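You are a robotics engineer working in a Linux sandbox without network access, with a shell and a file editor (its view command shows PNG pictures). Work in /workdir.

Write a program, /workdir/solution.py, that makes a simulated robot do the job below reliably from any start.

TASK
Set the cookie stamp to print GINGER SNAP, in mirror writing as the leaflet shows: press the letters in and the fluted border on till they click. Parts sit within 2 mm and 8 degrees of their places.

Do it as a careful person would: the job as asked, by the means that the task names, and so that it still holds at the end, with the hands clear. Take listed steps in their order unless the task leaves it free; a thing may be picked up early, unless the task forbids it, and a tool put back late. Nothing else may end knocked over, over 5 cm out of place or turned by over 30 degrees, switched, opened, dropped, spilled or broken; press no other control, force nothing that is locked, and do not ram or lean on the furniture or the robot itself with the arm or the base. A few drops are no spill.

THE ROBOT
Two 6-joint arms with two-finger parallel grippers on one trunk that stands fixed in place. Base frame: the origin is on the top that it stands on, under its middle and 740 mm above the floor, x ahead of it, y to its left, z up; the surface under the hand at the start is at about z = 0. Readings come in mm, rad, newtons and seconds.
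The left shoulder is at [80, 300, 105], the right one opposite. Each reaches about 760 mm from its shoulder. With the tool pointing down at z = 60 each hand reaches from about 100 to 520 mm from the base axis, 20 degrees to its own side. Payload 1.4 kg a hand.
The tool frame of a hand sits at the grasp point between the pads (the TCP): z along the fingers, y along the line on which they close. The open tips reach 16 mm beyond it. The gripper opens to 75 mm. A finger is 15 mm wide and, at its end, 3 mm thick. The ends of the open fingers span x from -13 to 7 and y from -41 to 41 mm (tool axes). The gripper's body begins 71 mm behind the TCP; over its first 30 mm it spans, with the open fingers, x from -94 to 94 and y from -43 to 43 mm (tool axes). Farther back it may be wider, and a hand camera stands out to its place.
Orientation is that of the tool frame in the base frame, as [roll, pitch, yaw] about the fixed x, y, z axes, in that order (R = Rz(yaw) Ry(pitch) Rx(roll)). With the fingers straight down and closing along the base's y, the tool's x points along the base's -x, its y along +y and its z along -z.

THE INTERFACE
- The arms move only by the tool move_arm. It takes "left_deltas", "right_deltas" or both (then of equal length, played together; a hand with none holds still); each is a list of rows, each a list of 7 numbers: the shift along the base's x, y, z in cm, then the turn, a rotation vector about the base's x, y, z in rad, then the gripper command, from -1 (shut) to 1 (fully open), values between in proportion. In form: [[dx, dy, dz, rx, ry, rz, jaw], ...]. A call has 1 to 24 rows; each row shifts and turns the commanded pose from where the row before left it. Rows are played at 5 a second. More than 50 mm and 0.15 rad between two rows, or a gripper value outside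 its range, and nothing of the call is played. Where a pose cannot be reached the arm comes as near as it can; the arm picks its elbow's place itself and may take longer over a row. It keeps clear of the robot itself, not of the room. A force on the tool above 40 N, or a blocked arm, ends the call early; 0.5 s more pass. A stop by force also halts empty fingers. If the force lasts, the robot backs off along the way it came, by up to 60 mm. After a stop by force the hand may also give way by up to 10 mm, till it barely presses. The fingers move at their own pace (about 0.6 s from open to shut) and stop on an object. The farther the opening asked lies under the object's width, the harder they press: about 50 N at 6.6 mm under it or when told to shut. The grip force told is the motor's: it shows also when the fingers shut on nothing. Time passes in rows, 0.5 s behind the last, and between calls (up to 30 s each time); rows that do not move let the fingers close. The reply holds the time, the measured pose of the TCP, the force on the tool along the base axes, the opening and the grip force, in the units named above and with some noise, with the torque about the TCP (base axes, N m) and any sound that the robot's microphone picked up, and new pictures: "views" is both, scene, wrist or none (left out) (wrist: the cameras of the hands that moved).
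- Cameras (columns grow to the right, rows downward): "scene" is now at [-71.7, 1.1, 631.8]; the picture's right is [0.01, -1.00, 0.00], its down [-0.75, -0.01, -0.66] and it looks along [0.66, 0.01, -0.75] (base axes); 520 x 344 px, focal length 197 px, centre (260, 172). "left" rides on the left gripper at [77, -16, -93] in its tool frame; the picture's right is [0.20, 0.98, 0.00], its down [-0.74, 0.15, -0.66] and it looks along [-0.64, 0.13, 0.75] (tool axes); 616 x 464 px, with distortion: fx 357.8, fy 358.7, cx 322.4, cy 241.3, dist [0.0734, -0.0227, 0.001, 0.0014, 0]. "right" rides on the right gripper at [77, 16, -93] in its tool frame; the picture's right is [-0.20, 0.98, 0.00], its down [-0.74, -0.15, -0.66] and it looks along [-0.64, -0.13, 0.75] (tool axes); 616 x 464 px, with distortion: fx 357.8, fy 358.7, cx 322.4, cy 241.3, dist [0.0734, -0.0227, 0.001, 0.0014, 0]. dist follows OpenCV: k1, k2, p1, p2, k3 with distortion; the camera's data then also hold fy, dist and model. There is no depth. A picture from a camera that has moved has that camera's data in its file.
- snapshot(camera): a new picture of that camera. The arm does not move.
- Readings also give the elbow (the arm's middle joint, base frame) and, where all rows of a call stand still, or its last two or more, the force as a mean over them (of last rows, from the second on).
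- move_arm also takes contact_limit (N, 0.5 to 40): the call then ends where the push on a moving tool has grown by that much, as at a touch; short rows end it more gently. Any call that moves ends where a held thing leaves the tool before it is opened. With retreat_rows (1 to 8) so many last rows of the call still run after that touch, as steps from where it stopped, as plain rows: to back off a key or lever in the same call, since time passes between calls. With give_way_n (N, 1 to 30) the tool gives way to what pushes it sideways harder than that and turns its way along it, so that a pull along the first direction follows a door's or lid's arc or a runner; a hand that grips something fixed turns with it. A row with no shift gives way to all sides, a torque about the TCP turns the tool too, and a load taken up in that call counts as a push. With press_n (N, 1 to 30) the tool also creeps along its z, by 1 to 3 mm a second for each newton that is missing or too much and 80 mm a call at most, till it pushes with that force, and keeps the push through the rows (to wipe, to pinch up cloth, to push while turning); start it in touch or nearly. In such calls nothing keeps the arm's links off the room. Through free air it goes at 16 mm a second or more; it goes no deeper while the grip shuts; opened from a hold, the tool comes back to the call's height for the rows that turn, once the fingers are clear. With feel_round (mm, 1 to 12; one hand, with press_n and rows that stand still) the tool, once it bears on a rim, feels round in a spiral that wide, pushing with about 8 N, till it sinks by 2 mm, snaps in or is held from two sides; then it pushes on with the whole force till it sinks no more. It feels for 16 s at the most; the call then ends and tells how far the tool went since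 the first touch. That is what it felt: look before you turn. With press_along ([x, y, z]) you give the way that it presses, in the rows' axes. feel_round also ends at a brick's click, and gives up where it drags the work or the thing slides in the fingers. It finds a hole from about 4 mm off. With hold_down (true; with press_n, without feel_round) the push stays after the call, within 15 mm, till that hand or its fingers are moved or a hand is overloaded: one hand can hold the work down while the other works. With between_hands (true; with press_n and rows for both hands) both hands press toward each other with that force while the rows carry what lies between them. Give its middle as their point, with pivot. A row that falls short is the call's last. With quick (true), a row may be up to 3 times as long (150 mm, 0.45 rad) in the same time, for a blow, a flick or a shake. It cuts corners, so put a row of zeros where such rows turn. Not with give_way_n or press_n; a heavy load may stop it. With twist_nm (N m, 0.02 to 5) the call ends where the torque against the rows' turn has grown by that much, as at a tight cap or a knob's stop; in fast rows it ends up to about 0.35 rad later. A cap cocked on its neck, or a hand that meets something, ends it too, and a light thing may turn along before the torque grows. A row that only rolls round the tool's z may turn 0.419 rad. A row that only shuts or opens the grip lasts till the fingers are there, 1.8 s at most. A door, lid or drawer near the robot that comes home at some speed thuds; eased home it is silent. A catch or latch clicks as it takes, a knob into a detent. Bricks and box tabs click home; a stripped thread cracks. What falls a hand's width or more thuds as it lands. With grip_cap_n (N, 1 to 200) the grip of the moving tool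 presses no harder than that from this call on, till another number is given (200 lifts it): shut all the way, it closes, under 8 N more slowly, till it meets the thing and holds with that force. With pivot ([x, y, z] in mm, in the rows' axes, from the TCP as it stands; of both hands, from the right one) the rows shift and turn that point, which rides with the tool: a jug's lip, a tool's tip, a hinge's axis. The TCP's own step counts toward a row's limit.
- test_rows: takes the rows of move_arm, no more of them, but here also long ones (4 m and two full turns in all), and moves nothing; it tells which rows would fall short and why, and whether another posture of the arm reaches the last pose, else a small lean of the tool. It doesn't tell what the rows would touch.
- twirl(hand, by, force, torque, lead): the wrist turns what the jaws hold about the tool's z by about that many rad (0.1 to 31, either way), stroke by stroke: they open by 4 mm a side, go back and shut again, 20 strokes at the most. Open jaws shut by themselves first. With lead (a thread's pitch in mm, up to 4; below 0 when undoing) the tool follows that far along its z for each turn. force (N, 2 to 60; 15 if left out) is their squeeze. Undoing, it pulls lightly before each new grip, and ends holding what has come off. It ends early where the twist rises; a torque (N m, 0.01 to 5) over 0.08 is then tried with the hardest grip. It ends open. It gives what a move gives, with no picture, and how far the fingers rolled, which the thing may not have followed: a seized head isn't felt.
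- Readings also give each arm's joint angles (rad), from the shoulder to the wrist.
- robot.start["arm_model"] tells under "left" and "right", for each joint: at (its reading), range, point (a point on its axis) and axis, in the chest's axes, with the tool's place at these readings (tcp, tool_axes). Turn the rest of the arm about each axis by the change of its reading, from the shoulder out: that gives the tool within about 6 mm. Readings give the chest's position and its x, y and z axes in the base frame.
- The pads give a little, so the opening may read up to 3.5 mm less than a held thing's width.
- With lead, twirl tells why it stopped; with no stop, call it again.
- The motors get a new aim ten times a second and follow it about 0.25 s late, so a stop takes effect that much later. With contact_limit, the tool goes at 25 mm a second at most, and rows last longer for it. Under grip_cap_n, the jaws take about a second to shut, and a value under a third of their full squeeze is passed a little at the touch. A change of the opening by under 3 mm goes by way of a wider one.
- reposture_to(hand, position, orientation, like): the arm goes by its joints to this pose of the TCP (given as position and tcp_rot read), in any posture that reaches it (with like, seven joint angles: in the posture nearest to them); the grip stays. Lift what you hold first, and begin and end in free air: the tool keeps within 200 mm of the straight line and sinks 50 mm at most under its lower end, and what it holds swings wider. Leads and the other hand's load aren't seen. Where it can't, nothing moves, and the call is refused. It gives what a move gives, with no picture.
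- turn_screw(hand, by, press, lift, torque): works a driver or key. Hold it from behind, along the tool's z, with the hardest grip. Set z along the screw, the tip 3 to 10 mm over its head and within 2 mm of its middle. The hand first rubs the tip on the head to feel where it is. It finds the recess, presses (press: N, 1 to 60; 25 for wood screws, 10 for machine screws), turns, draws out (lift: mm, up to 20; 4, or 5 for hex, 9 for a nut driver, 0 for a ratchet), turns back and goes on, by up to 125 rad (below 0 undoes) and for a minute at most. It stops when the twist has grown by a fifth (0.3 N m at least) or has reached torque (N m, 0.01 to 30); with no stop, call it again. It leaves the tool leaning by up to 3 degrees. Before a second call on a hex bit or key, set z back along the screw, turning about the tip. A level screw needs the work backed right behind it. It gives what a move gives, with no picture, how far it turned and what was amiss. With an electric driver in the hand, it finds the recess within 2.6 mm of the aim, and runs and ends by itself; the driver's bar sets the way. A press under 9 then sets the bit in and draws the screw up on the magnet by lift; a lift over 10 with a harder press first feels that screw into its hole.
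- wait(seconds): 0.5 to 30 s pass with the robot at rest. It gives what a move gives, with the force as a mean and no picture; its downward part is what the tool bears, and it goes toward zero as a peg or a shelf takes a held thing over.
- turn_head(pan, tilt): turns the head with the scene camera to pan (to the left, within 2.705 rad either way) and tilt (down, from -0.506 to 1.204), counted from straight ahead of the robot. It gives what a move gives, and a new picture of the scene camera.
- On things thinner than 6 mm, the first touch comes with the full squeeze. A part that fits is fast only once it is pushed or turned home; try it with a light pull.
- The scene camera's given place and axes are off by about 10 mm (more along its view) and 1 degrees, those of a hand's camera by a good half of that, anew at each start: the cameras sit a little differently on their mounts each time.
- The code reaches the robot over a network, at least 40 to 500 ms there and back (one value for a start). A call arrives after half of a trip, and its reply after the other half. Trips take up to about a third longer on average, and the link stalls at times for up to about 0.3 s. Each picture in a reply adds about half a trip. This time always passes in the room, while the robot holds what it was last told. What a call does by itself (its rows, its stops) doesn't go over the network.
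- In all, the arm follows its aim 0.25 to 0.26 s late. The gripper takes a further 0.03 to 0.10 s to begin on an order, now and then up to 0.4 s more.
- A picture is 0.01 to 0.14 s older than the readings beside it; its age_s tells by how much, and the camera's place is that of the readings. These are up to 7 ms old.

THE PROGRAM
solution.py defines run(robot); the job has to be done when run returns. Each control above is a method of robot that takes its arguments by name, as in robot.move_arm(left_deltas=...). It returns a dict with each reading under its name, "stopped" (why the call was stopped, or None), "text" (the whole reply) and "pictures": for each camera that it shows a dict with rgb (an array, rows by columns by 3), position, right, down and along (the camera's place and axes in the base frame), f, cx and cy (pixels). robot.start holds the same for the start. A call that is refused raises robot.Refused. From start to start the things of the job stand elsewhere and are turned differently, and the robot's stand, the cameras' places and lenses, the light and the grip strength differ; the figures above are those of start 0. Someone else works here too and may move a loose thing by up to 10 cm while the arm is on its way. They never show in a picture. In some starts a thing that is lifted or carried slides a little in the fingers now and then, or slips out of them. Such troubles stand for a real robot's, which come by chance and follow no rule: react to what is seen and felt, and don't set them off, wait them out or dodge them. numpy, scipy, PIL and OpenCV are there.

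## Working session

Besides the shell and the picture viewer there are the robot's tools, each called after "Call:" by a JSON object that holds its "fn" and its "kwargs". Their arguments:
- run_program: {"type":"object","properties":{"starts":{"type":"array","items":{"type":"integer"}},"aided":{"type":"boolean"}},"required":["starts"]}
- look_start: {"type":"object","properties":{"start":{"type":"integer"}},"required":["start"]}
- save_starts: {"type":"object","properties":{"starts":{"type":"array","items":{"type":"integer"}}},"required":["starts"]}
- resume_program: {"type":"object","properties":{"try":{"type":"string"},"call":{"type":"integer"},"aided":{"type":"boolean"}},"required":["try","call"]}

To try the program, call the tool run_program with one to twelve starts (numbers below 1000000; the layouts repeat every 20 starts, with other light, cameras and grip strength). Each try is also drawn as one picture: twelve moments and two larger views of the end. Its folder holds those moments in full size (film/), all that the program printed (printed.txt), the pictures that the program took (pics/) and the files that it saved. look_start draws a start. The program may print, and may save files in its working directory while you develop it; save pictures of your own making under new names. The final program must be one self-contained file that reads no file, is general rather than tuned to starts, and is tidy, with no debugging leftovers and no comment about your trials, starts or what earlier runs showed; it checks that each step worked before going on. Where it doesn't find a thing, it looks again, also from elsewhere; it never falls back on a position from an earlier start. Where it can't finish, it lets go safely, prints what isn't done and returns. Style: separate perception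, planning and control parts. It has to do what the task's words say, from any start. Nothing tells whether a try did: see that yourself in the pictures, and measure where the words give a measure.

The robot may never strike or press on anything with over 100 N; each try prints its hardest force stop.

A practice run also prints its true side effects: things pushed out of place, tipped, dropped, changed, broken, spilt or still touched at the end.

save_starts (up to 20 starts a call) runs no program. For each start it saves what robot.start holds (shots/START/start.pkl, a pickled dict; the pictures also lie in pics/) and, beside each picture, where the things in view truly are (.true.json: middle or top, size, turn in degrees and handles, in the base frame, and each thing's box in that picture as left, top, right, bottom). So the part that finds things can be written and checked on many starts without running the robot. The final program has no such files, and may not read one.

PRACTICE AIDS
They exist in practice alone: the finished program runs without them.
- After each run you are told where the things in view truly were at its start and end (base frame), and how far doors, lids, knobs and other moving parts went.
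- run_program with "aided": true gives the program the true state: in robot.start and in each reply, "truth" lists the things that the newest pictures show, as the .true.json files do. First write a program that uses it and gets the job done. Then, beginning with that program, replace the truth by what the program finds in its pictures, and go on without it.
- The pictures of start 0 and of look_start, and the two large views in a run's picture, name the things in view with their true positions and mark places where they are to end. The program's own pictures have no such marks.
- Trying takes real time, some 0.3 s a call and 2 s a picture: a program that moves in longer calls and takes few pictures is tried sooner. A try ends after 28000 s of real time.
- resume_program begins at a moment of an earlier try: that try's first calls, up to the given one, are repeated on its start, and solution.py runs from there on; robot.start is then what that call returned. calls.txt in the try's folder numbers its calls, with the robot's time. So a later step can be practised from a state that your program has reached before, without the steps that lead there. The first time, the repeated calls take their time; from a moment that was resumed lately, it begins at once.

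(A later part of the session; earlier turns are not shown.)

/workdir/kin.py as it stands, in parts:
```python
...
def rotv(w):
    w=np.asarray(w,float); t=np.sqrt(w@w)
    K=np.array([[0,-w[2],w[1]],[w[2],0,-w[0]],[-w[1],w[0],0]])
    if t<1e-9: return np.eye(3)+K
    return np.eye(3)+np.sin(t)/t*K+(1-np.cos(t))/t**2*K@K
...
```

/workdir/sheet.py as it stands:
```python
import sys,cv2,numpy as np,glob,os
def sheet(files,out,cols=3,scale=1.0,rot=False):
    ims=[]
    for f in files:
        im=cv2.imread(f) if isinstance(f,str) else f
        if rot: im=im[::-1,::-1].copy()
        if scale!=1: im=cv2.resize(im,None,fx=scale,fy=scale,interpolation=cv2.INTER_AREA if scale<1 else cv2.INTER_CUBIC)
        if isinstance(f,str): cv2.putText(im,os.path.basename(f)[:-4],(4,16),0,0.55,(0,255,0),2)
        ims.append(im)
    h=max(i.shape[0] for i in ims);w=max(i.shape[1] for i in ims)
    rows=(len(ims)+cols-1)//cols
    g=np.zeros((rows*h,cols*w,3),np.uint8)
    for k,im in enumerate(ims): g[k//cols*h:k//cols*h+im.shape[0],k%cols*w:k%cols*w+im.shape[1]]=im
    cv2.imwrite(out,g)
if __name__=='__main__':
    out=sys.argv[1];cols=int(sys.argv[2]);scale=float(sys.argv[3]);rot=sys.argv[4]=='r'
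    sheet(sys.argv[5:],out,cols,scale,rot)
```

```bash
cd /workdir; D=$(ls -d runs/*_start* | tail -1); echo $D; cut -c1-220 $D/printed.txt; ls $D/pics/*.png
```

```text
runs/004_start1
0  ->[330 200 130] left [329.2 200.3 130.9] [-0.   0.5 -0.4] F [1.3, 0.4, -0.1] w 74.8 0.1 t 1.6 None {}
1 still left [329.4 200.4 131. ] [-0.1  0.5 -0.3] F [0.0, -0.5, -0.3] w 74.8 0.0 t 2.5 None {}
2 still left [329.1 200.4 130.8] [ 0.   0.5 -0.4] F [2.3, -0.6, 1.0] w 74.8 0.0 t 3.5 None {}
3 still left [329.1 200.4 130.8] [ 0.   0.5 -0.4] F [1.4, -0.7, 1.2] w 74.8 0.0 t 4.5 None {}
4 st ->[319.   38.4  73.5] left [322.1  36.9  72.9] [  0.7   8.9 -10.2] F [-2.4, 1.8, -0.7] w 74.8 0.1 t 6.5 None {}
5 st ->[322.8  53.6  73.5] left [320.9  51.3  72.1] [  3.8   9.7 -43.9] F [1.5, -0.7, -0.6] w 74.8 0.1 t 8.5 None {}
6 st ->[337.6  78.2  76. ] left [335.6  82.7  76.5] [  0.7   0.6 -89.8] F [3.0, -2.4, 0.1] w 74.8 0.0 t 10.8 None {}
7 st ->[348.8  58.7  77.3] left [348.7  56.2  77.6] [  20.3   10.9 -118.7] F [-1.6, 2.1, -0.7] w 74.8 0.0 t 12.8 None {}
8 st ->[341.7  45.6  80.9] left [342.3  45.   81.4] [  44.8   20.9 -124.3] F [0.2, -0.3, 0.6] w 74.8 0.0 t 14.4 None {}
9  ->[330 200 120] left [331.8 203.  118.6] [  0.3   1.3 -50.6] F [1.5, -0.9, 0.1] w 74.8 0.0 t 17.8 None {}
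10 st ->[281.6  41.   40.7] left [280.2  41.2  43. ] [ -2.2 -20.  -10.1] F [0.0, 1.2, 0.8] w 74.8 0.0 t 20.0 None {}
11  ->[330 200 120] left [333.7 200.9 119.3] [ 0.3 -1.   1.1] F [-2.2, 0.3, -1.5] w 74.8 0.1 t 22.1 None {}
12 a ->[365.4 200.6  56.8] left [361.9 202.1  58.8] [ 0.4  0.6 -0. ] F [-1.9, 0.0, 0.4] w 74.8 0.1 t 23.4 None {}
13 g ->[270.4 166.6  56.8] left [270.2 166.8  55.5] [-0.1  0.3 -0.9] F [1.8, -0.6, 0.2] w 74.8 0.0 t 25.1 None {}
14 e ->[201.4 173.6  56.8] left [202.7 172.   55.7] [-0.5 -0.4 -0.1] F [2.5, -0.6, 0.7] w 74.8 0.0 t 26.5 None {}
15 s ->[323.4 282.6  60.8] left [323.6 279.4  60.2] [ 0.1 -0.5  1.2] F [-1.1, -1.1, -1.4] w 74.8 0.0 t 28.5 None {}
16 p ->[365.4 428.6  60.8] left [364.5 430.6  61.5] [ 0.3  0.1 -0.3] F [-2.2, -0.2, -0.1] w 74.8 0.0 t 30.3 None {}
17  ->[250 380 100] left [251.2 381.4  97.5] [ 0.2  0.1 -0.7] F [0.9, 0.8, 0.0] w 74.8 0.1 t 32.1 None {}
18 grip 50 left [251.  380.5  97.3] [ 0.1  0.3 -0.6] F [-2.0, 0.6, -0.7] w 50.1 0.0 t 33.6 None {}
19 grip 30 left [250.9 380.5  97.4] [-0.   0.2 -0.5] F [0.4, 0.7, 0.9] w 30.0 0.1 t 35.0 None {}
20 grip 20 left [250.8 380.2  97.2] [-0.   0.2 -0.5] F [1.6, 0.3, 0.0] w 19.9 0.0 t 36.2 None {}
21 grip 0 left [251.1 380.   97.2] [-0.   0.2 -0.6] F [0.3, 1.5, 0.0] w 0.0 44.5 t 37.6 None {}
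22 x+.5 left [251.  380.   97.5] [-0.   0.2 -0.7] F [-0.4, 0.6, 0.0] w 0.0 44.5 t 38.9 None {}
23 x+.5 left [251.1 380.   97.6] [-0.   0.2 -0.7] F [-0.1, -0.2, -0.7] w 0.0 44.4 t 40.1 None {}
24 x+.5 left [251.2 380.   97.7] [-0.   0.2 -0.7] F [-0.1, 0.4, -0.4] w 0.0 44.1 t 41.2 None {}
25 x+.5 left [252.3 379.7  98.4] [ 0.1 -0.  -0.8] F [-0.5, 0.0, -0.1] w 0.0 44.2 t 42.4 None {}
26 x+.5 left [252.5 379.6  98.3] [ 0.1 -0.  -0.8] F [-1.1, 0.6, -0.3] w 0.0 44.3 t 43.6 None {}
27 x+.5 left [252.5 379.6  98.4] [ 0.1 -0.  -0.8] F [-1.4, -0.3, -0.5] w 0.0 44.2 t 44.8 None {}
28 x+.5 left [253.4 379.4  98. ] [ 0.1  0.1 -0.9] F [-2.6, 0.7, -0.9] w 0.0 44.3 t 46.0 None {}
29 x+.5 left [254.5 379.7  98.8] [ 0.1 -0.  -0.9] F [-1.7, -0.1, -1.0] w 0.0 44.3 t 47.1 None {}
30 x-.5 left [254.5 379.7  98.8] [ 0.1 -0.  -0.9] F [0.3, 0.1, -0.4] w 0.0 44.5 t 48.3 None {}
31 x-.5 left [254.1 379.5  98.4] [ 0.1 -0.  -0.9] F [1.4, -0.2, 0.8] w 0.0 44.8 t 49.5 None {}
32 x-.5 left [254.  379.4  98.4] [ 0.1 -0.  -0.9] F [2.1, 0.2, 0.7] w 0.0 44.8 t 50.7 None {}
33 x-.5 left [253.  379.6  98.5] [ 0.1 -0.  -0.8] F [2.0, 0.6, 0.2] w 0.0 44.6 t 51.9 None {}
34 x-.5 left [252.9 379.6  98.5] [ 0.1 -0.  -0.8] F [2.1, 0.1, 1.0] w 0.0 44.6 t 53.1 None {}
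35 x-.5 left [251.3 379.   98.2] [ 0.1  0.1 -0.7] F [1.8, 1.2, 0.5] w 0.0 44.8 t 54.2 None {}
36 x-.5 left [251.3 379.   98.2] [ 0.1  0.1 -0.7] F [0.9, -0.6, 0.4] w 0.0 44.2 t 55.4 None {}
37 x-.5 left [250.3 378.9  98.1] [-0.   0.1 -0.7] F [2.1, 0.2, 0.5] w 0.0 44.2 t 56.6 None {}
38 y+.5 left [250.2 379.3  98.2] [-0.   0.1 -0.6] F [0.2, 0.6, -0.1] w 0.0 44.2 t 57.8 None {}
39 y+.5 left [250.2 379.6  98.3] [ 0.1  0.1 -0.6] F [-0.1, -0.2, -0.7] w 0.0 44.9 t 59.0 None {}
40 y+.5 left [250.  380.5  98.1] [ 0.1  0.1 -0.3] F [0.0, -0.9, -1.0] w 0.0 45.1 t 60.2 None {}
41 y+.5 left [250.  380.5  98.2] [ 0.1  0.1 -0.3] F [-0.2, -0.4, -0.5] w 0.0 44.1 t 61.4 None {}
42 y+.5 left [250.5 380.7  98.8] [ 0.1 -0.  -0.3] F [-0.9, -0.5, -0.7] w 0.0 44.7 t 62.5 None {}
43 y+.5 left [250.6 381.6  99.9] [-0.   0.2 -0.1] F [-1.5, -0.2, -1.0] w 0.0 44.8 t 63.7 None {}
44 y+.5 left [250.6 382.   99.7] [-0.1  0.3  0. ] F [-1.0, -1.2, -1.6] w 0.0 44.4 t 64.9 None {}
45 y+.5 left [250.5 382.6  99.5] [-0.1  0.3  0.1] F [0.0, 0.2, 0.1] w 0.0 44.5 t 66.1 None {}
46 y-.5 left [250.5 382.6  99.5] [-0.1  0.3  0.1] F [-0.3, -0.1, -0.5] w 0.0 44.4 t 67.3 None {}
47 y-.5 left [250.4 382.6  99.5] [-0.1  0.3  0.1] F [0.0, -1.0, 0.9] w 0.0 44.4 t 68.5 None {}
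48 y-.5 left [250.  381.9  98.9] [-0.1  0.4 -0. ] F [0.2, -0.6, 0.3] w 0.0 44.1 t 69.6 None {}
49 y-.5 left [249.8 381.6  98.7] [-0.1  0.5 -0.1] F [1.3, 0.5, -0.6] w 0.0 44.7 t 70.8 None {}
50 y-.5 left [249.7 381.6  98.7] [-0.1  0.5 -0.1] F [0.6, 0.8, 0.2] w 0.0 44.4 t 72.0 None {}
51 y-.5 left [249.9 380.8  99. ] [-0.1  0.5 -0.3] F [0.8, 0.6, 0.4] w 0.0 44.2 t 73.2 None {}
52 y-.5 left [250.  380.2  98.8] [-0.1  0.5 -0.4] F [0.8, 0.2, 0.2] w 0.0 44.0 t 74.4 None {}
53 y-.5 left [250.  380.2  98.8] [-0.1  0.5 -0.4] F [2.3, 1.5, 1.0] w 0.0 44.3 t 75.6 None {}
runs/004_start1/pics/000_left.png
runs/004_start1/pics/000_right.png
runs/004_start1/pics/000_scene.png
runs/004_start1/pics/005_left.png
runs/004_start1/pics/007_left.png
runs/004_start1/pics/008_left.png
runs/004_start1/pics/009_left.png
runs/004_start1/pics/011_left.png
runs/004_start1/pics/014_left.png
runs/004_start1/pics/016_left.png
runs/004_start1/pics/018_left.png
runs/004_start1/pics/019_left.png
runs/004_start1/pics/020_left.png
runs/004_start1/pics/022_left.png
runs/004_start1/pics/023_left.png
runs/004_start1/pics/024_left.png
runs/004_start1/pics/026_left.png
runs/004_start1/pics/027_left.png
runs/004_start1/pics/028_left.png
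```

```bash
cd /workdir; P=runs/004_start1/pics; python3 sheet.py tmp/a.png 3 1 r $P/005_left.png $P/007_left.png $P/008_left.png $P/009_left.png $P/011_left.png $P/014_left.png;  python3 sheet.py tmp/b.png 3 1 r $P/016_left.png $P/018_left.png $P/019_left.png $P/020_left.png $P/022_left.png $P/024_left.png $P/026_left.png $P/027_left.png $P/028_left.png; ls -l --time-style=full-iso runs/004_start1 | head
```

```text
total 15108
-rw-r--r-- 1 agent agent     1011 1970-01-01 00:00:00.000000000 +0000 calls.txt
drwxr-xr-x 2 agent agent     4096 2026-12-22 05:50:52.349827734 +0000 film
-rw-r--r-- 1 agent agent  1478009 1970-01-01 00:00:00.000000000 +0000 film.png
-rw-r--r-- 1 agent agent 13960633 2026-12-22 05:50:42.069827301 +0000 log.pkl
drwxr-xr-x 2 agent agent     4096 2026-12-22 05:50:00.089560853 +0000 pics
-rw-r--r-- 1 agent agent     5436 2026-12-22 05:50:42.061998614 +0000 printed.txt
-rw-r--r-- 1 agent agent     5238 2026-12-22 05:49:01.825324690 +0000 solution.py
```

View /workdir/tmp/a.png

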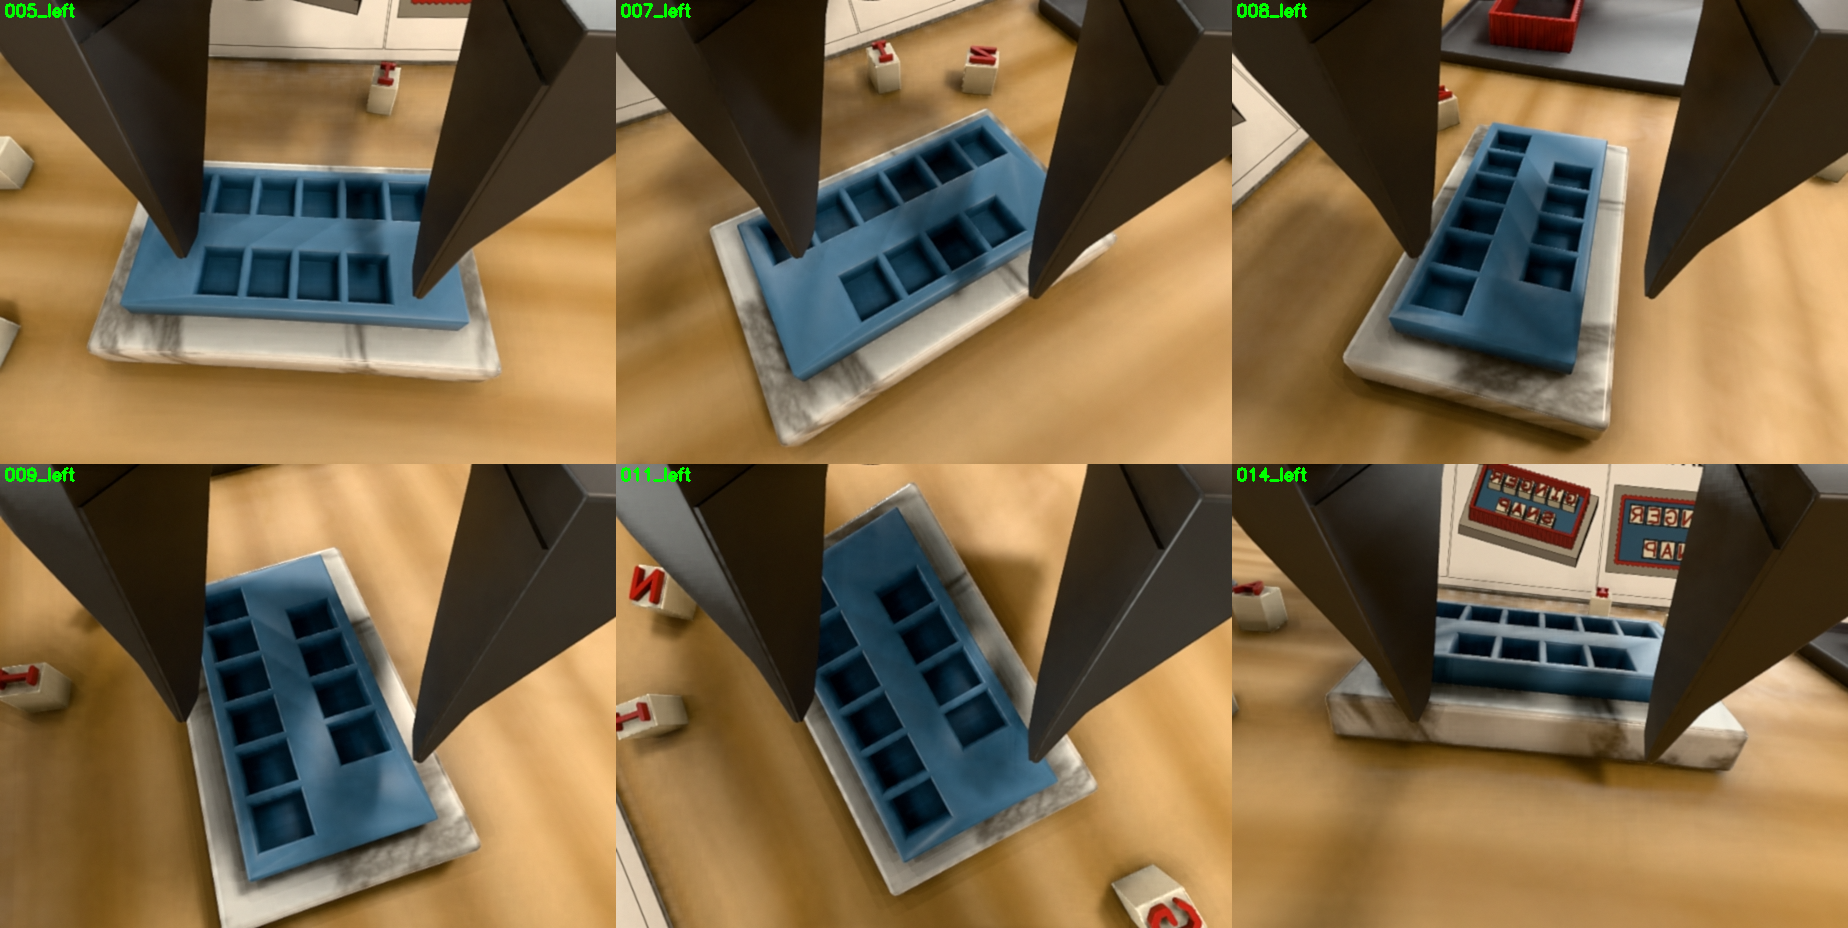

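View /workdir/tmp/b.png

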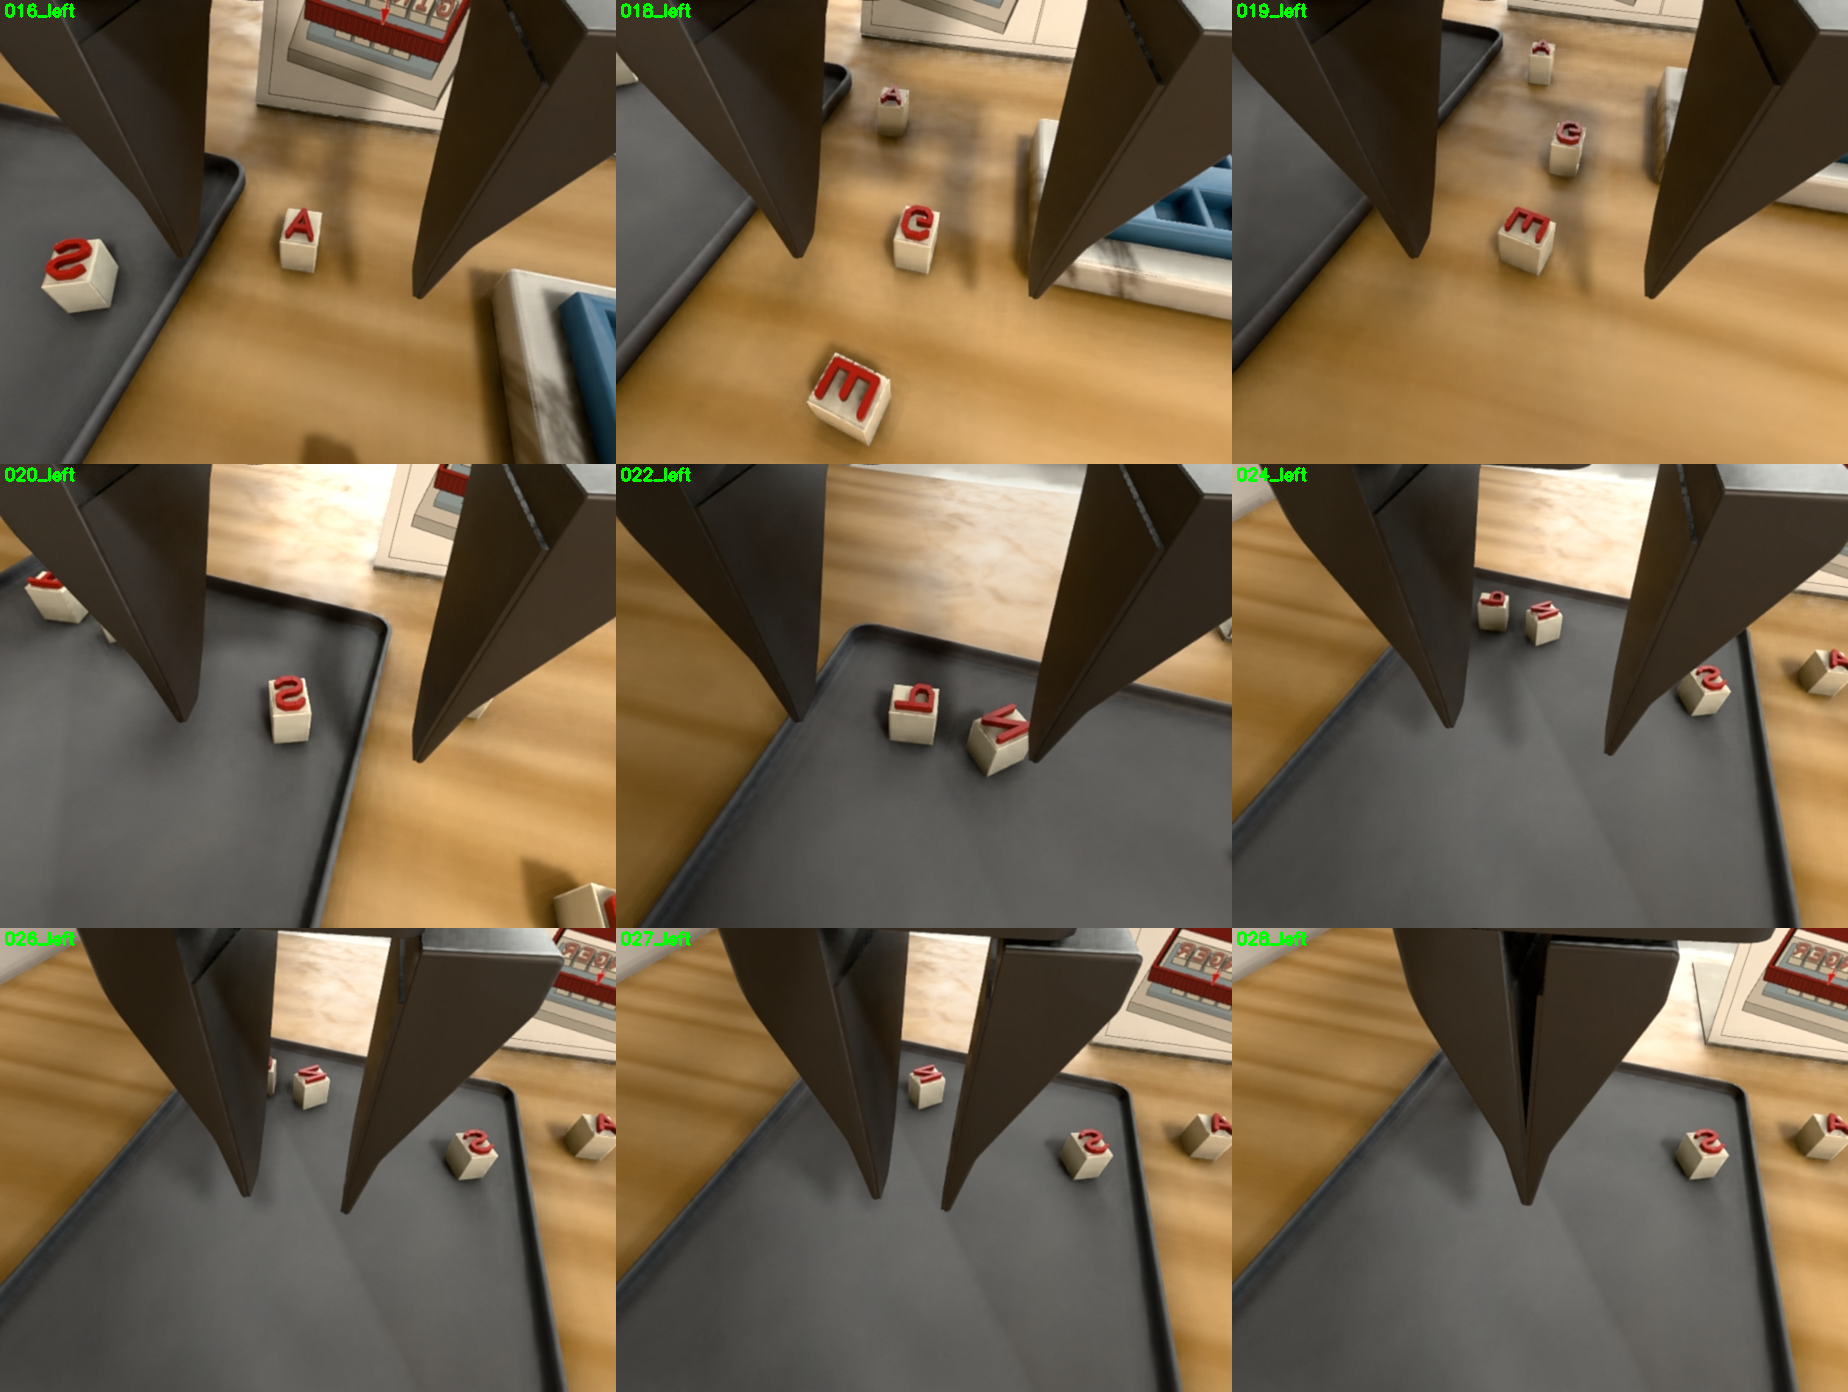

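```bash
cd /workdir; cat > zoom.py <<'EOF'
import cv2,numpy as np
def zoom(im,x0,y0,x1,y1,k,grid=0,gamma=1):
    if isinstance(im,str): im=cv2.imread(im)
    c=cv2.resize(im[y0:y1,x0:x1],None,fx=k,fy=k,interpolation=cv2.INTER_CUBIC)
    if gamma!=1: c=(255*(c/255.)**gamma).astype(np.uint8)
    if grid:
        for x in range((x0//grid+1)*grid,x1,grid):
            X=int((x-x0+.5)*k); cv2.line(c,(X,0),(X,8),(0,255,0),1); cv2.putText(c,str(x),(X+2,18),0,.4,(0,255,0),1)
        for y in range((y0//grid+1)*grid,y1,grid):
            Y=int((y-y0+.5)*k); cv2.line(c,(0,Y),(8,Y),(0,255,0),1); cv2.putText(c,str(y),(10,Y+4),0,.4,(0,255,0),1)
    return c
EOF
python3 -c "
from zoom import *
P='runs/004_start1/pics/'
a=zoom(P+'005_left.png',100,70,540,320,4,20,.7); cv2.imwrite('tmp/a.png',a)
ims=[zoom(P+'018_left.png',335,10,435,120,5),zoom(P+'018_left.png',265,175,365,285,5),zoom(P+'016_left.png',265,175,365,285,5),zoom(P+'016_left.png',485,135,585,245,5),zoom(P+'022_left.png',265,170,365,280,5),zoom(P+'022_left.png',185,135,285,245,5)]
cv2.imwrite('tmp/b.png',np.vstack([np.hstack(ims[:3]),np.hstack(ims[3:])])[::-1,::-1])
"
```

```text
(no output)
```

View /workdir/tmp/a.png

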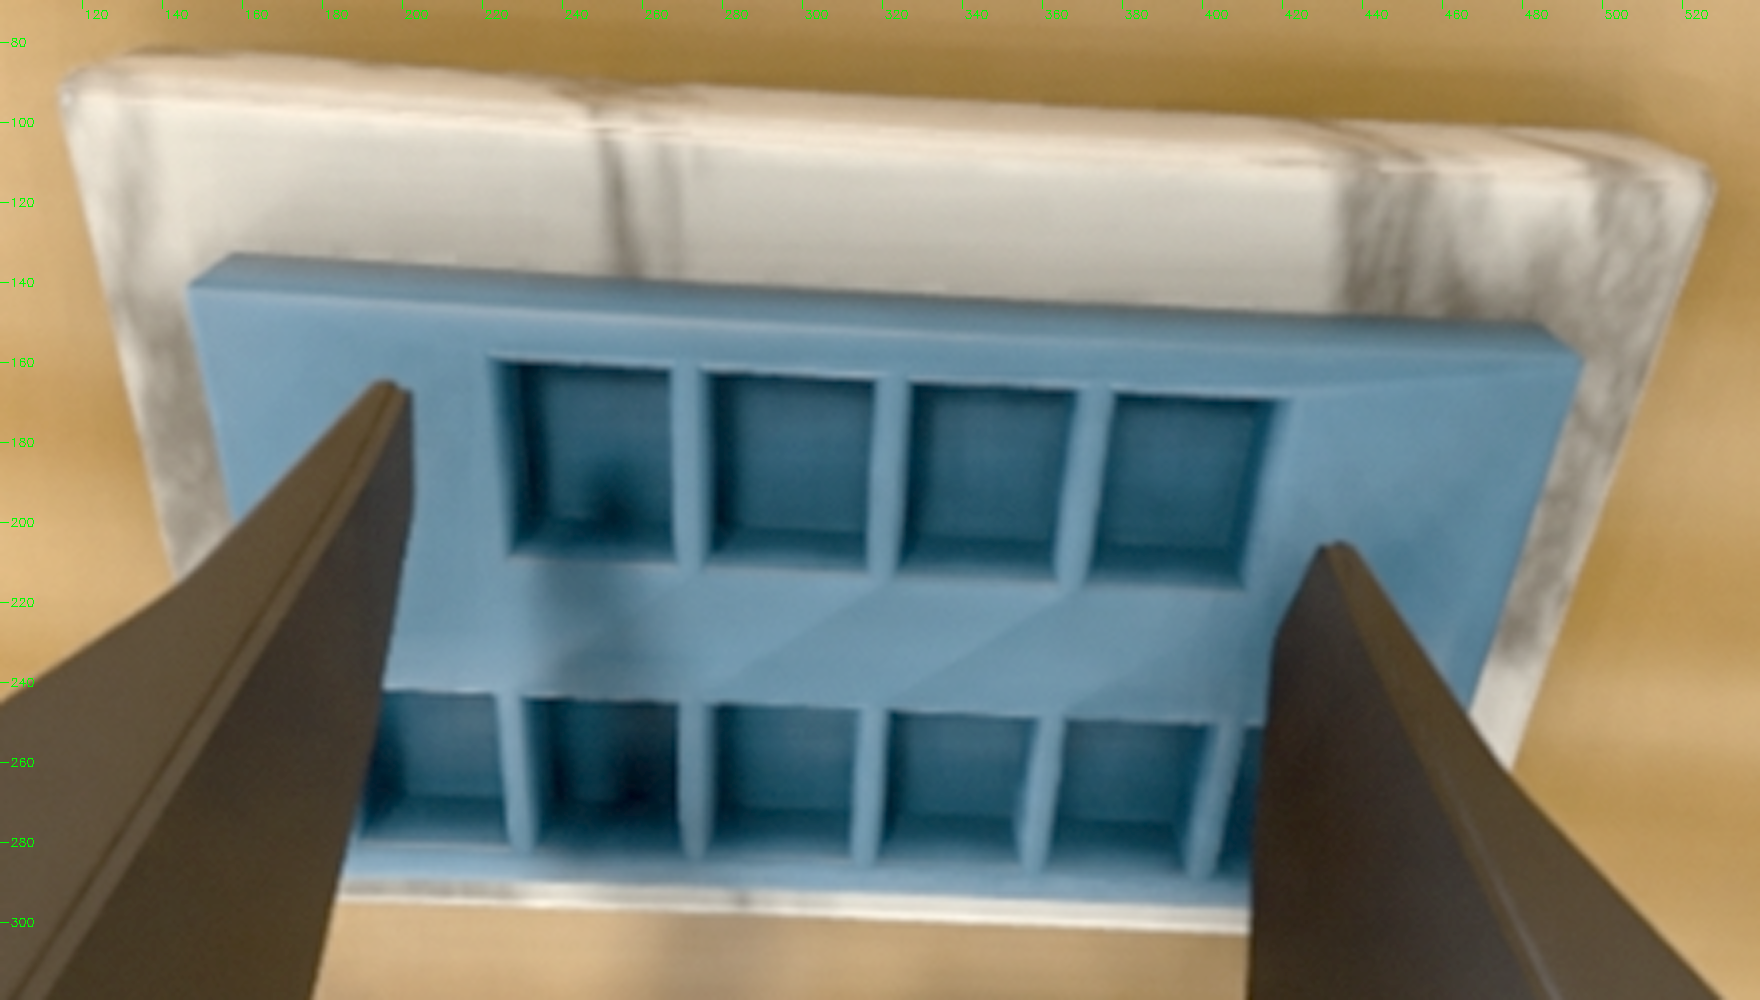

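View /workdir/tmp/b.png

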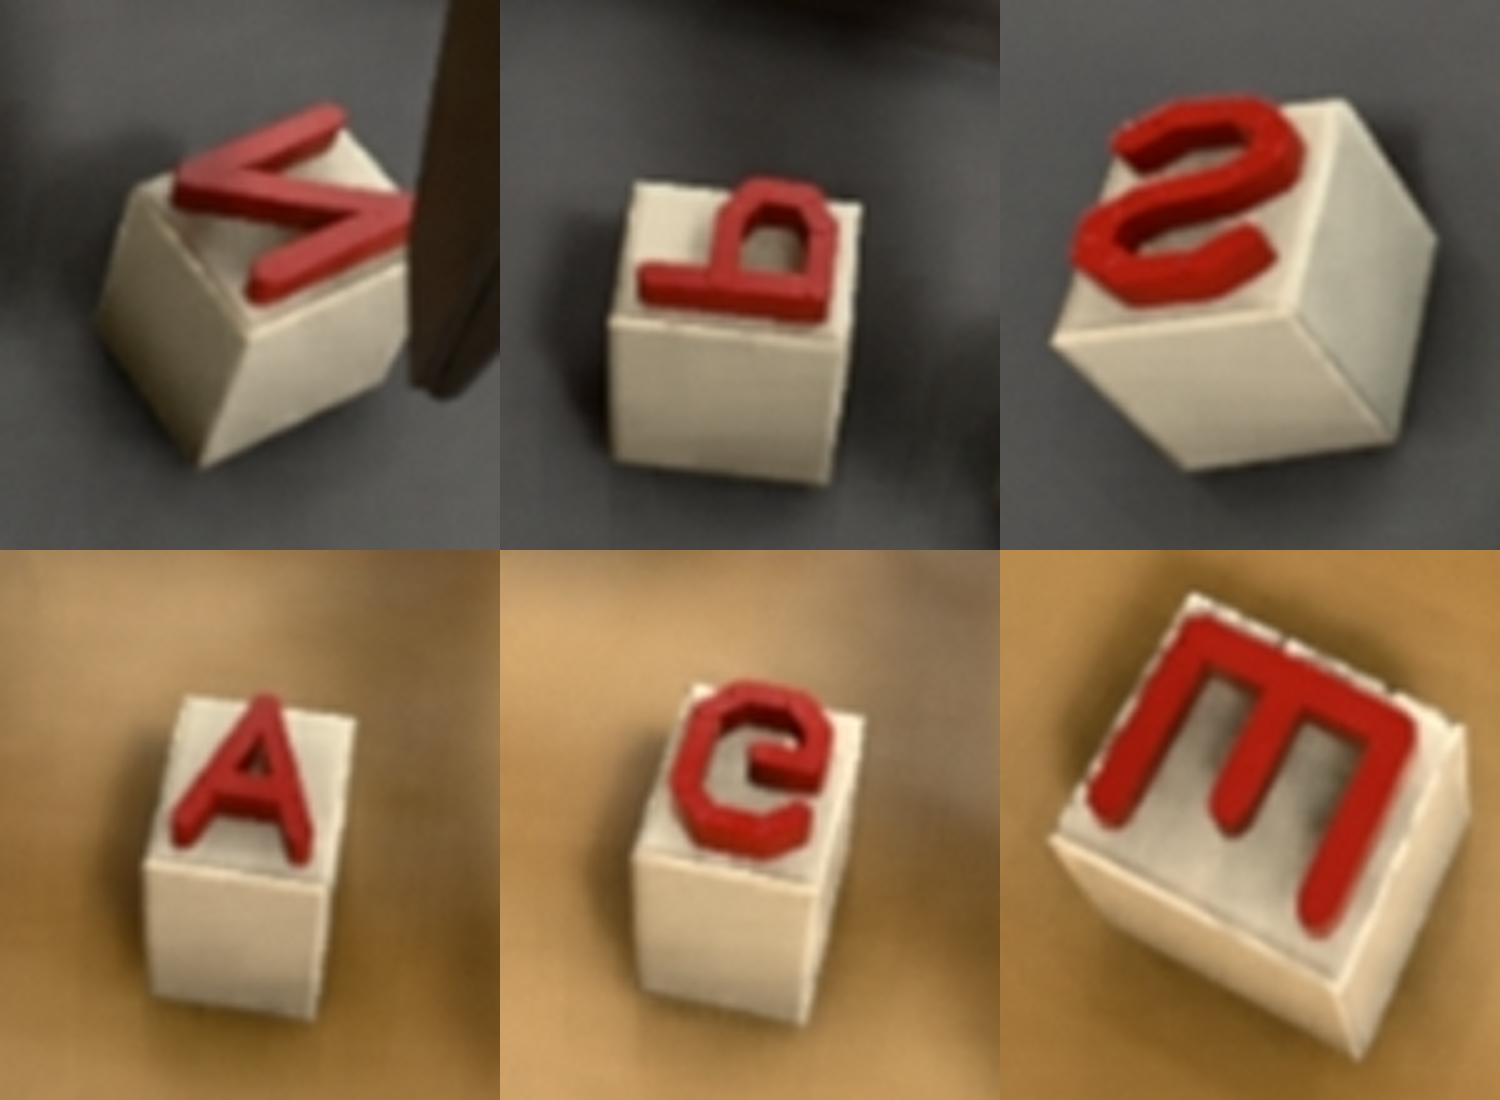

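```bash
cd /workdir; python3 -c "
from zoom import *
P='runs/004_start1/pics/'
cv2.imwrite('tmp/a.png',zoom(P+'008_left.png',200,10,520,360,4,20,.7))
cv2.imwrite('tmp/b.png',zoom(P+'009_left.png',120,0,440,390,4,20,.7))
"
```

```text
(no output)
```

View /workdir/tmp/a.png

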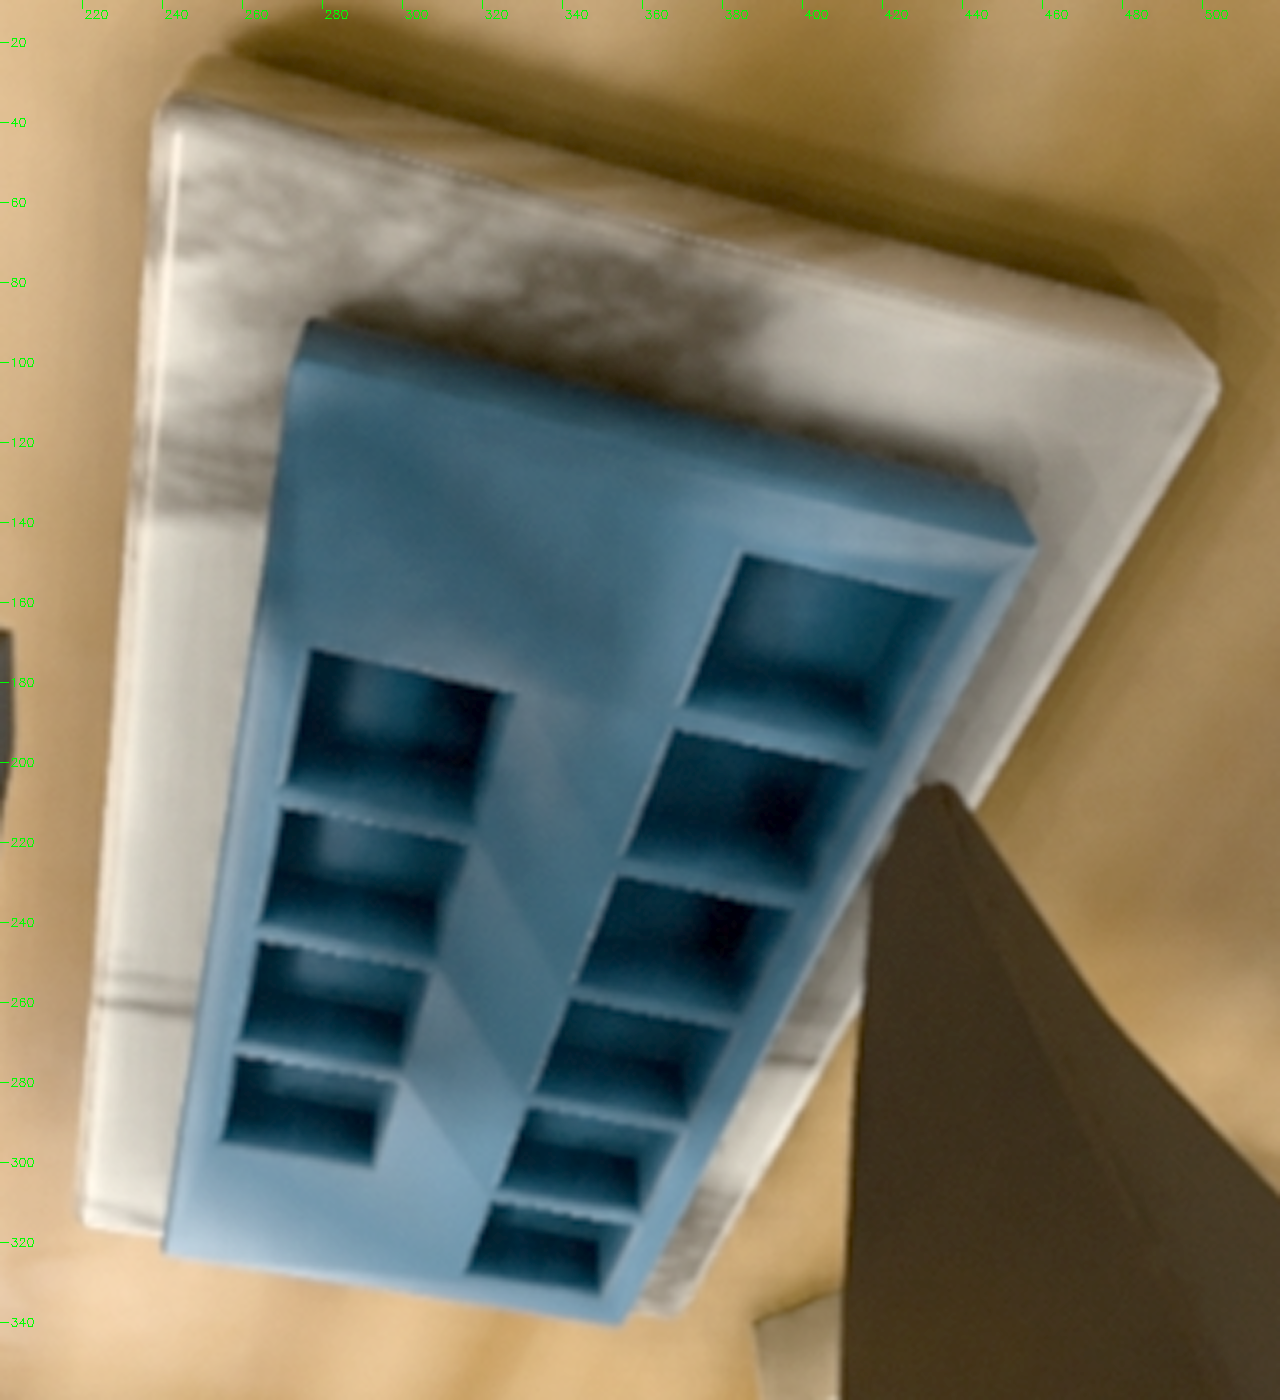

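View /workdir/tmp/b.png

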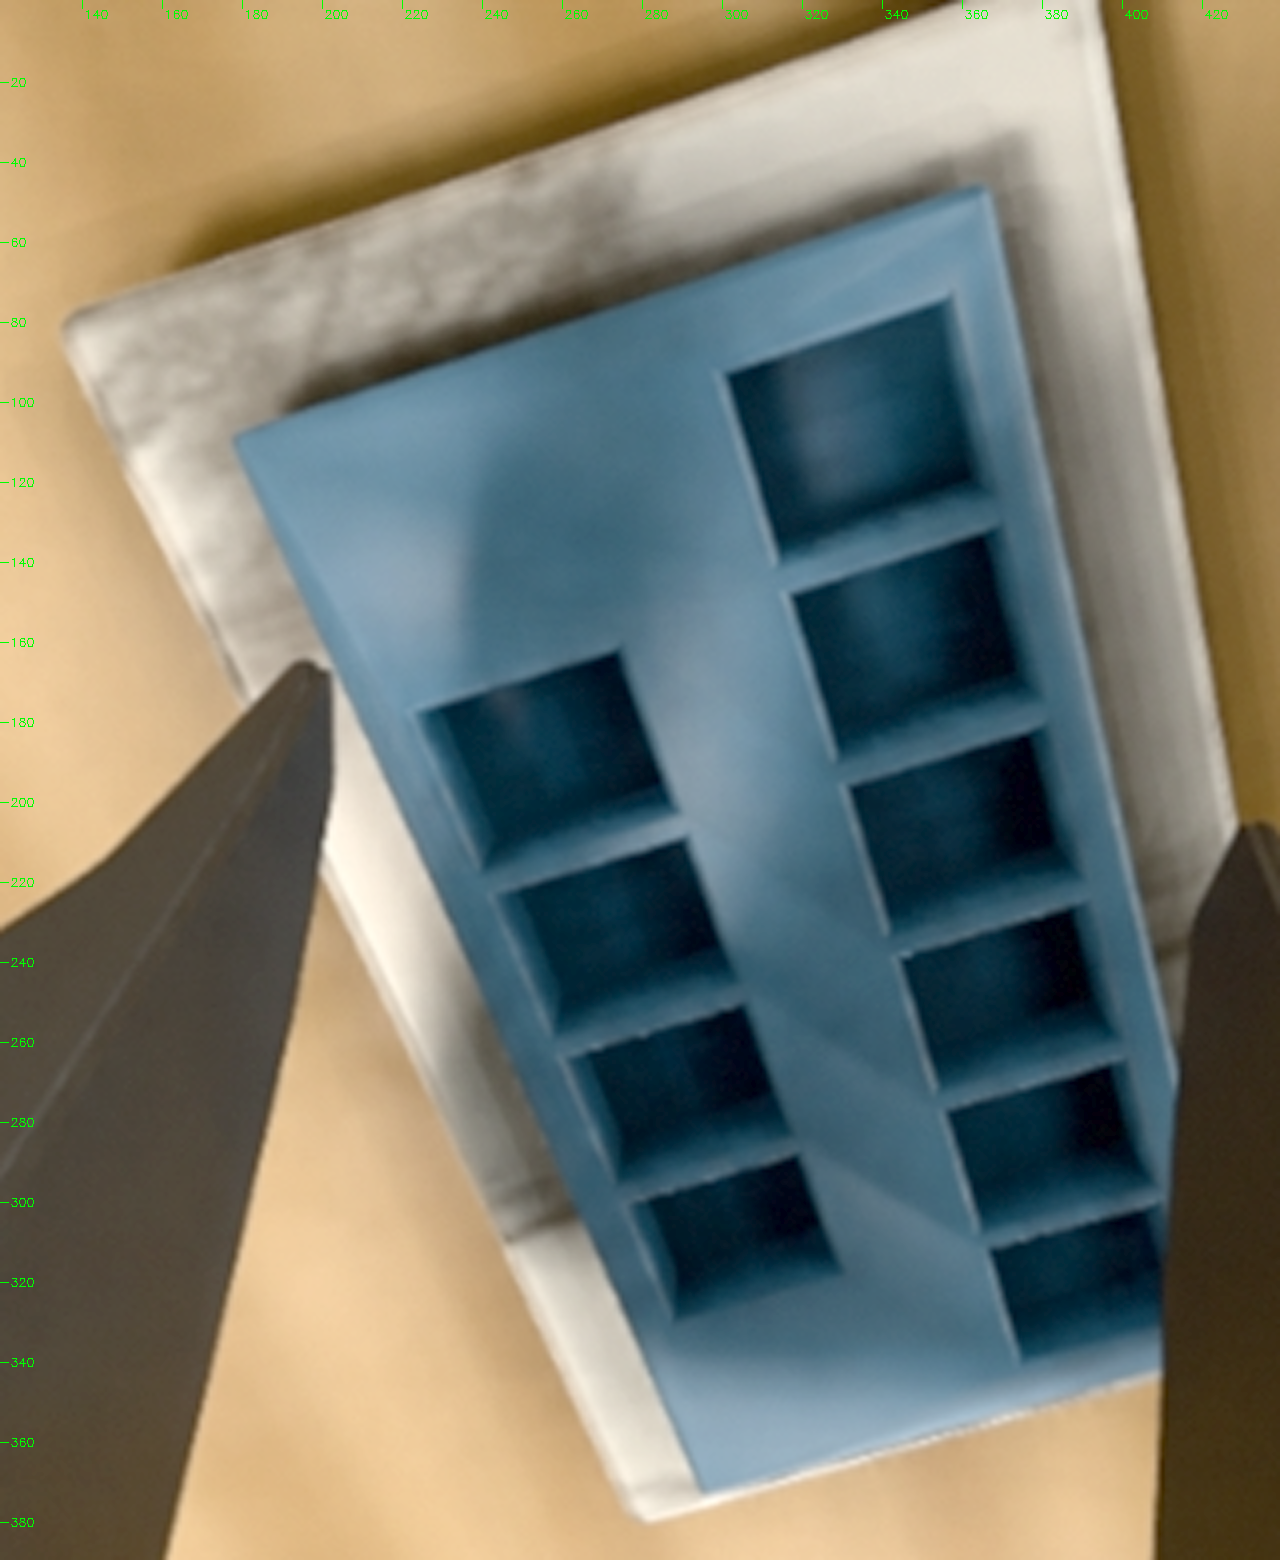

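```bash
cd /workdir; cat > ba0.py <<'EOF'
from kin import *
import json,cv2
from scipy.optimize import least_squares
def cam(f):
    c=json.load(open(f)); R=np.array([c['right'],c['down'],c['along']]).T; u,_,v=np.linalg.svd(R)
    return np.array(c['position']),u@v,np.array([[c['f'],0,c['cx']],[0,c['fy'],c['cy']],[0,0,1]]),np.array(c['dist'])
P='runs/004_start1/pics/'
def pts(g):
    ax,by,zm,p,w,ri,ro,ni,no=g
    F=lambda k:(2.5-k)*p+w/2
    N=lambda k:(1.5-k)*p+w/2
    return {'008':((200,10),[((-ax,by,34),(290,365)),((ax,by,34),(1037,545)),((ax,-by,34),(620,1327)),((-ax,-by,34),(163,1250)),((-ax,by,zm),(310,318)),((ax,by,zm),(1005,487)),
     ((ri,F(0),34),(742,551)),((ro,F(0),34),(950,600)),((ri,F(1),34),(678,727)),((ro,F(1),34),(865,768)),((ri,F(2),34),(620,875)),((ro,F(2),34),(795,910)),
     ((-no,N(0),34),(311,648)),((-ni,N(0),34),(515,692)),((-no,N(1),34),(283,808)),((-ni,N(1),34),(470,845)),((-no,N(3),34),(235,1055)),((-ni,N(3),34),(398,1080)),
     ((-50,80,zm-1),(155,88)),((50,80,zm-1),(1228,380)),((50,-80,zm-1),(680,1320)),((-50,-80,zm-1),(78,1228))]),
    '009':((120,0),[((-ax,by,34),(233,437)),((ax,by,34),(988,188)),((-ax,-by,34),(703,1495)),((ri,F(0),34),(724,373)),((ro,F(0),34),(950,297)),((ri,F(1),34),(789,595)),((ro,F(1),34),(992,530)),((ri,F(2),34),(847,786)),((ro,F(2),34),(1038,731)),((ri,F(3),34),(898,956)),((ri,F(4),34),(947,1110)),((ri,F(5),34),(987,1249)),
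     ((-no,N(0),34),(415,712)),((-ni,N(0),34),(621,650)),((-no,N(1),34),(492,893)),((-ni,N(1),34),(688,837)),((-no,N(2),34),(562,1058)),((-ni,N(2),34),(746,1005)),((-no,N(3),34),(628,1203)),((-ni,N(3),34),(800,1155)),((-50,80,zm-1),(58,318)),((-50,-80,zm-1),(640,1528))]),
    '005':((100,70),[((-ax,-by,34),(188,287)),((-ax,by,34),(1583,357)),((-ax,-by,zm),(232,253)),((-ax,by,zm),(1538,323)),
     ((-no,N(3)-w,34),(493,357)),((-no,N(3),34),(672,368)),((-no,N(2)-w,34),(703,371)),((-no,N(2),34),(876,377)),((-no,N(1)-w,34),(908,381)),((-no,N(1),34),(1078,388)),((-no,N(0)-w,34),(1112,392)),((-no,N(0),34),(1290,399)),((-50,-80,zm-1),(57,88)),((-50,80,zm-1),(1718,178)),
     ((ri,F(3)-w,34),(527,697)),((ri,F(3),34),(680,703))][:14])}
C={k:cam(P+k+'_left.json') for k in ['008','009','005']}
def res(x):
    r=[]
    for i,(k,(o,L)) in enumerate(pts(x[:9]).items()):
        p,R,K,d=C[k]; t=x[9+6*i:15+6*i]; R=rotv(t[3:])@R; p=p+t[:3]
        X=(np.array([a for a,b in L],float)+[345,40,0]-p)@R
        uv=cv2.projectPoints(X,np.zeros(3),np.zeros(3),K,d)[0][:,0]
        r+=list((uv-(np.array([b for a,b in L])/4+o-.5)).ravel())
    return np.array(r)
s=least_squares(res,np.r_[34,65,22,20,17,8,29,8,29,np.zeros(18)],loss='soft_l1')
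print(np.round(s.x[:9],2)); t=s.x[9:].reshape(-1,6); print(np.round(np.c_[t[:,:3],np.degrees(t[:,3:])],2)); print(np.round(s.fun,1))
EOF
python3 ba0.py
```

```text
[34.95 66.04 22.53 20.11 17.08  8.87 29.53  8.46 29.68]
[[ -1.57  -2.85 -11.4   -1.28   1.03   1.8 ]
 [  1.61   2.57 -16.61  -1.35   2.43   2.38]
 [ 15.83   4.74  -6.1   -1.19   3.63   1.93]]
[ 1.  -0.5  0.5 -0.6  0.7 -0.5  0.   1.  -0.3 -0.4  0.8  0.5  0.5  0.4
 -0.3 -0.2 -0.6  0.3 -0.4 -0.  -0.2 -0.2 -0.7 -0.3 -0.8  0.1 -0.3  0.3
 -0.7 -0.4 -0.1 -0.2  0.3 -0.1  0.5  0.7  0.5  2.1  0.1 -0.2  0.3 -0.
 -1.1 -0.7  0.3  0.7 -0.2 -0.3 -0.1 -0.2  0.1  0.3 -0.9  0.5  0.2 -0.2
  1.6 -0.6  0.2  0.3  1.6 -1.   0.3  0.6 -0.4  0.6  0.3  0.8 -0.  -0.1
 -0.3 -0.5  0.3  0.2 -0.3 -0.3  0.1 -0.4  0.1 -0.6 -0.9 -0.  -0.  -0.4
 -0.5  1.  -1.4 -0.2 -0.2 -0.6  0.1 -0.2  0.9  1.2 -0.7  0.6 -0.3  0.5
 -0.4  0.2 -0.3 -0.1  0.3  0.7  0.1  0.   1.   0.4  0.2 -0.3 -0.8 -0.1
  0.1 -1.8  0.2 -1.2]
```

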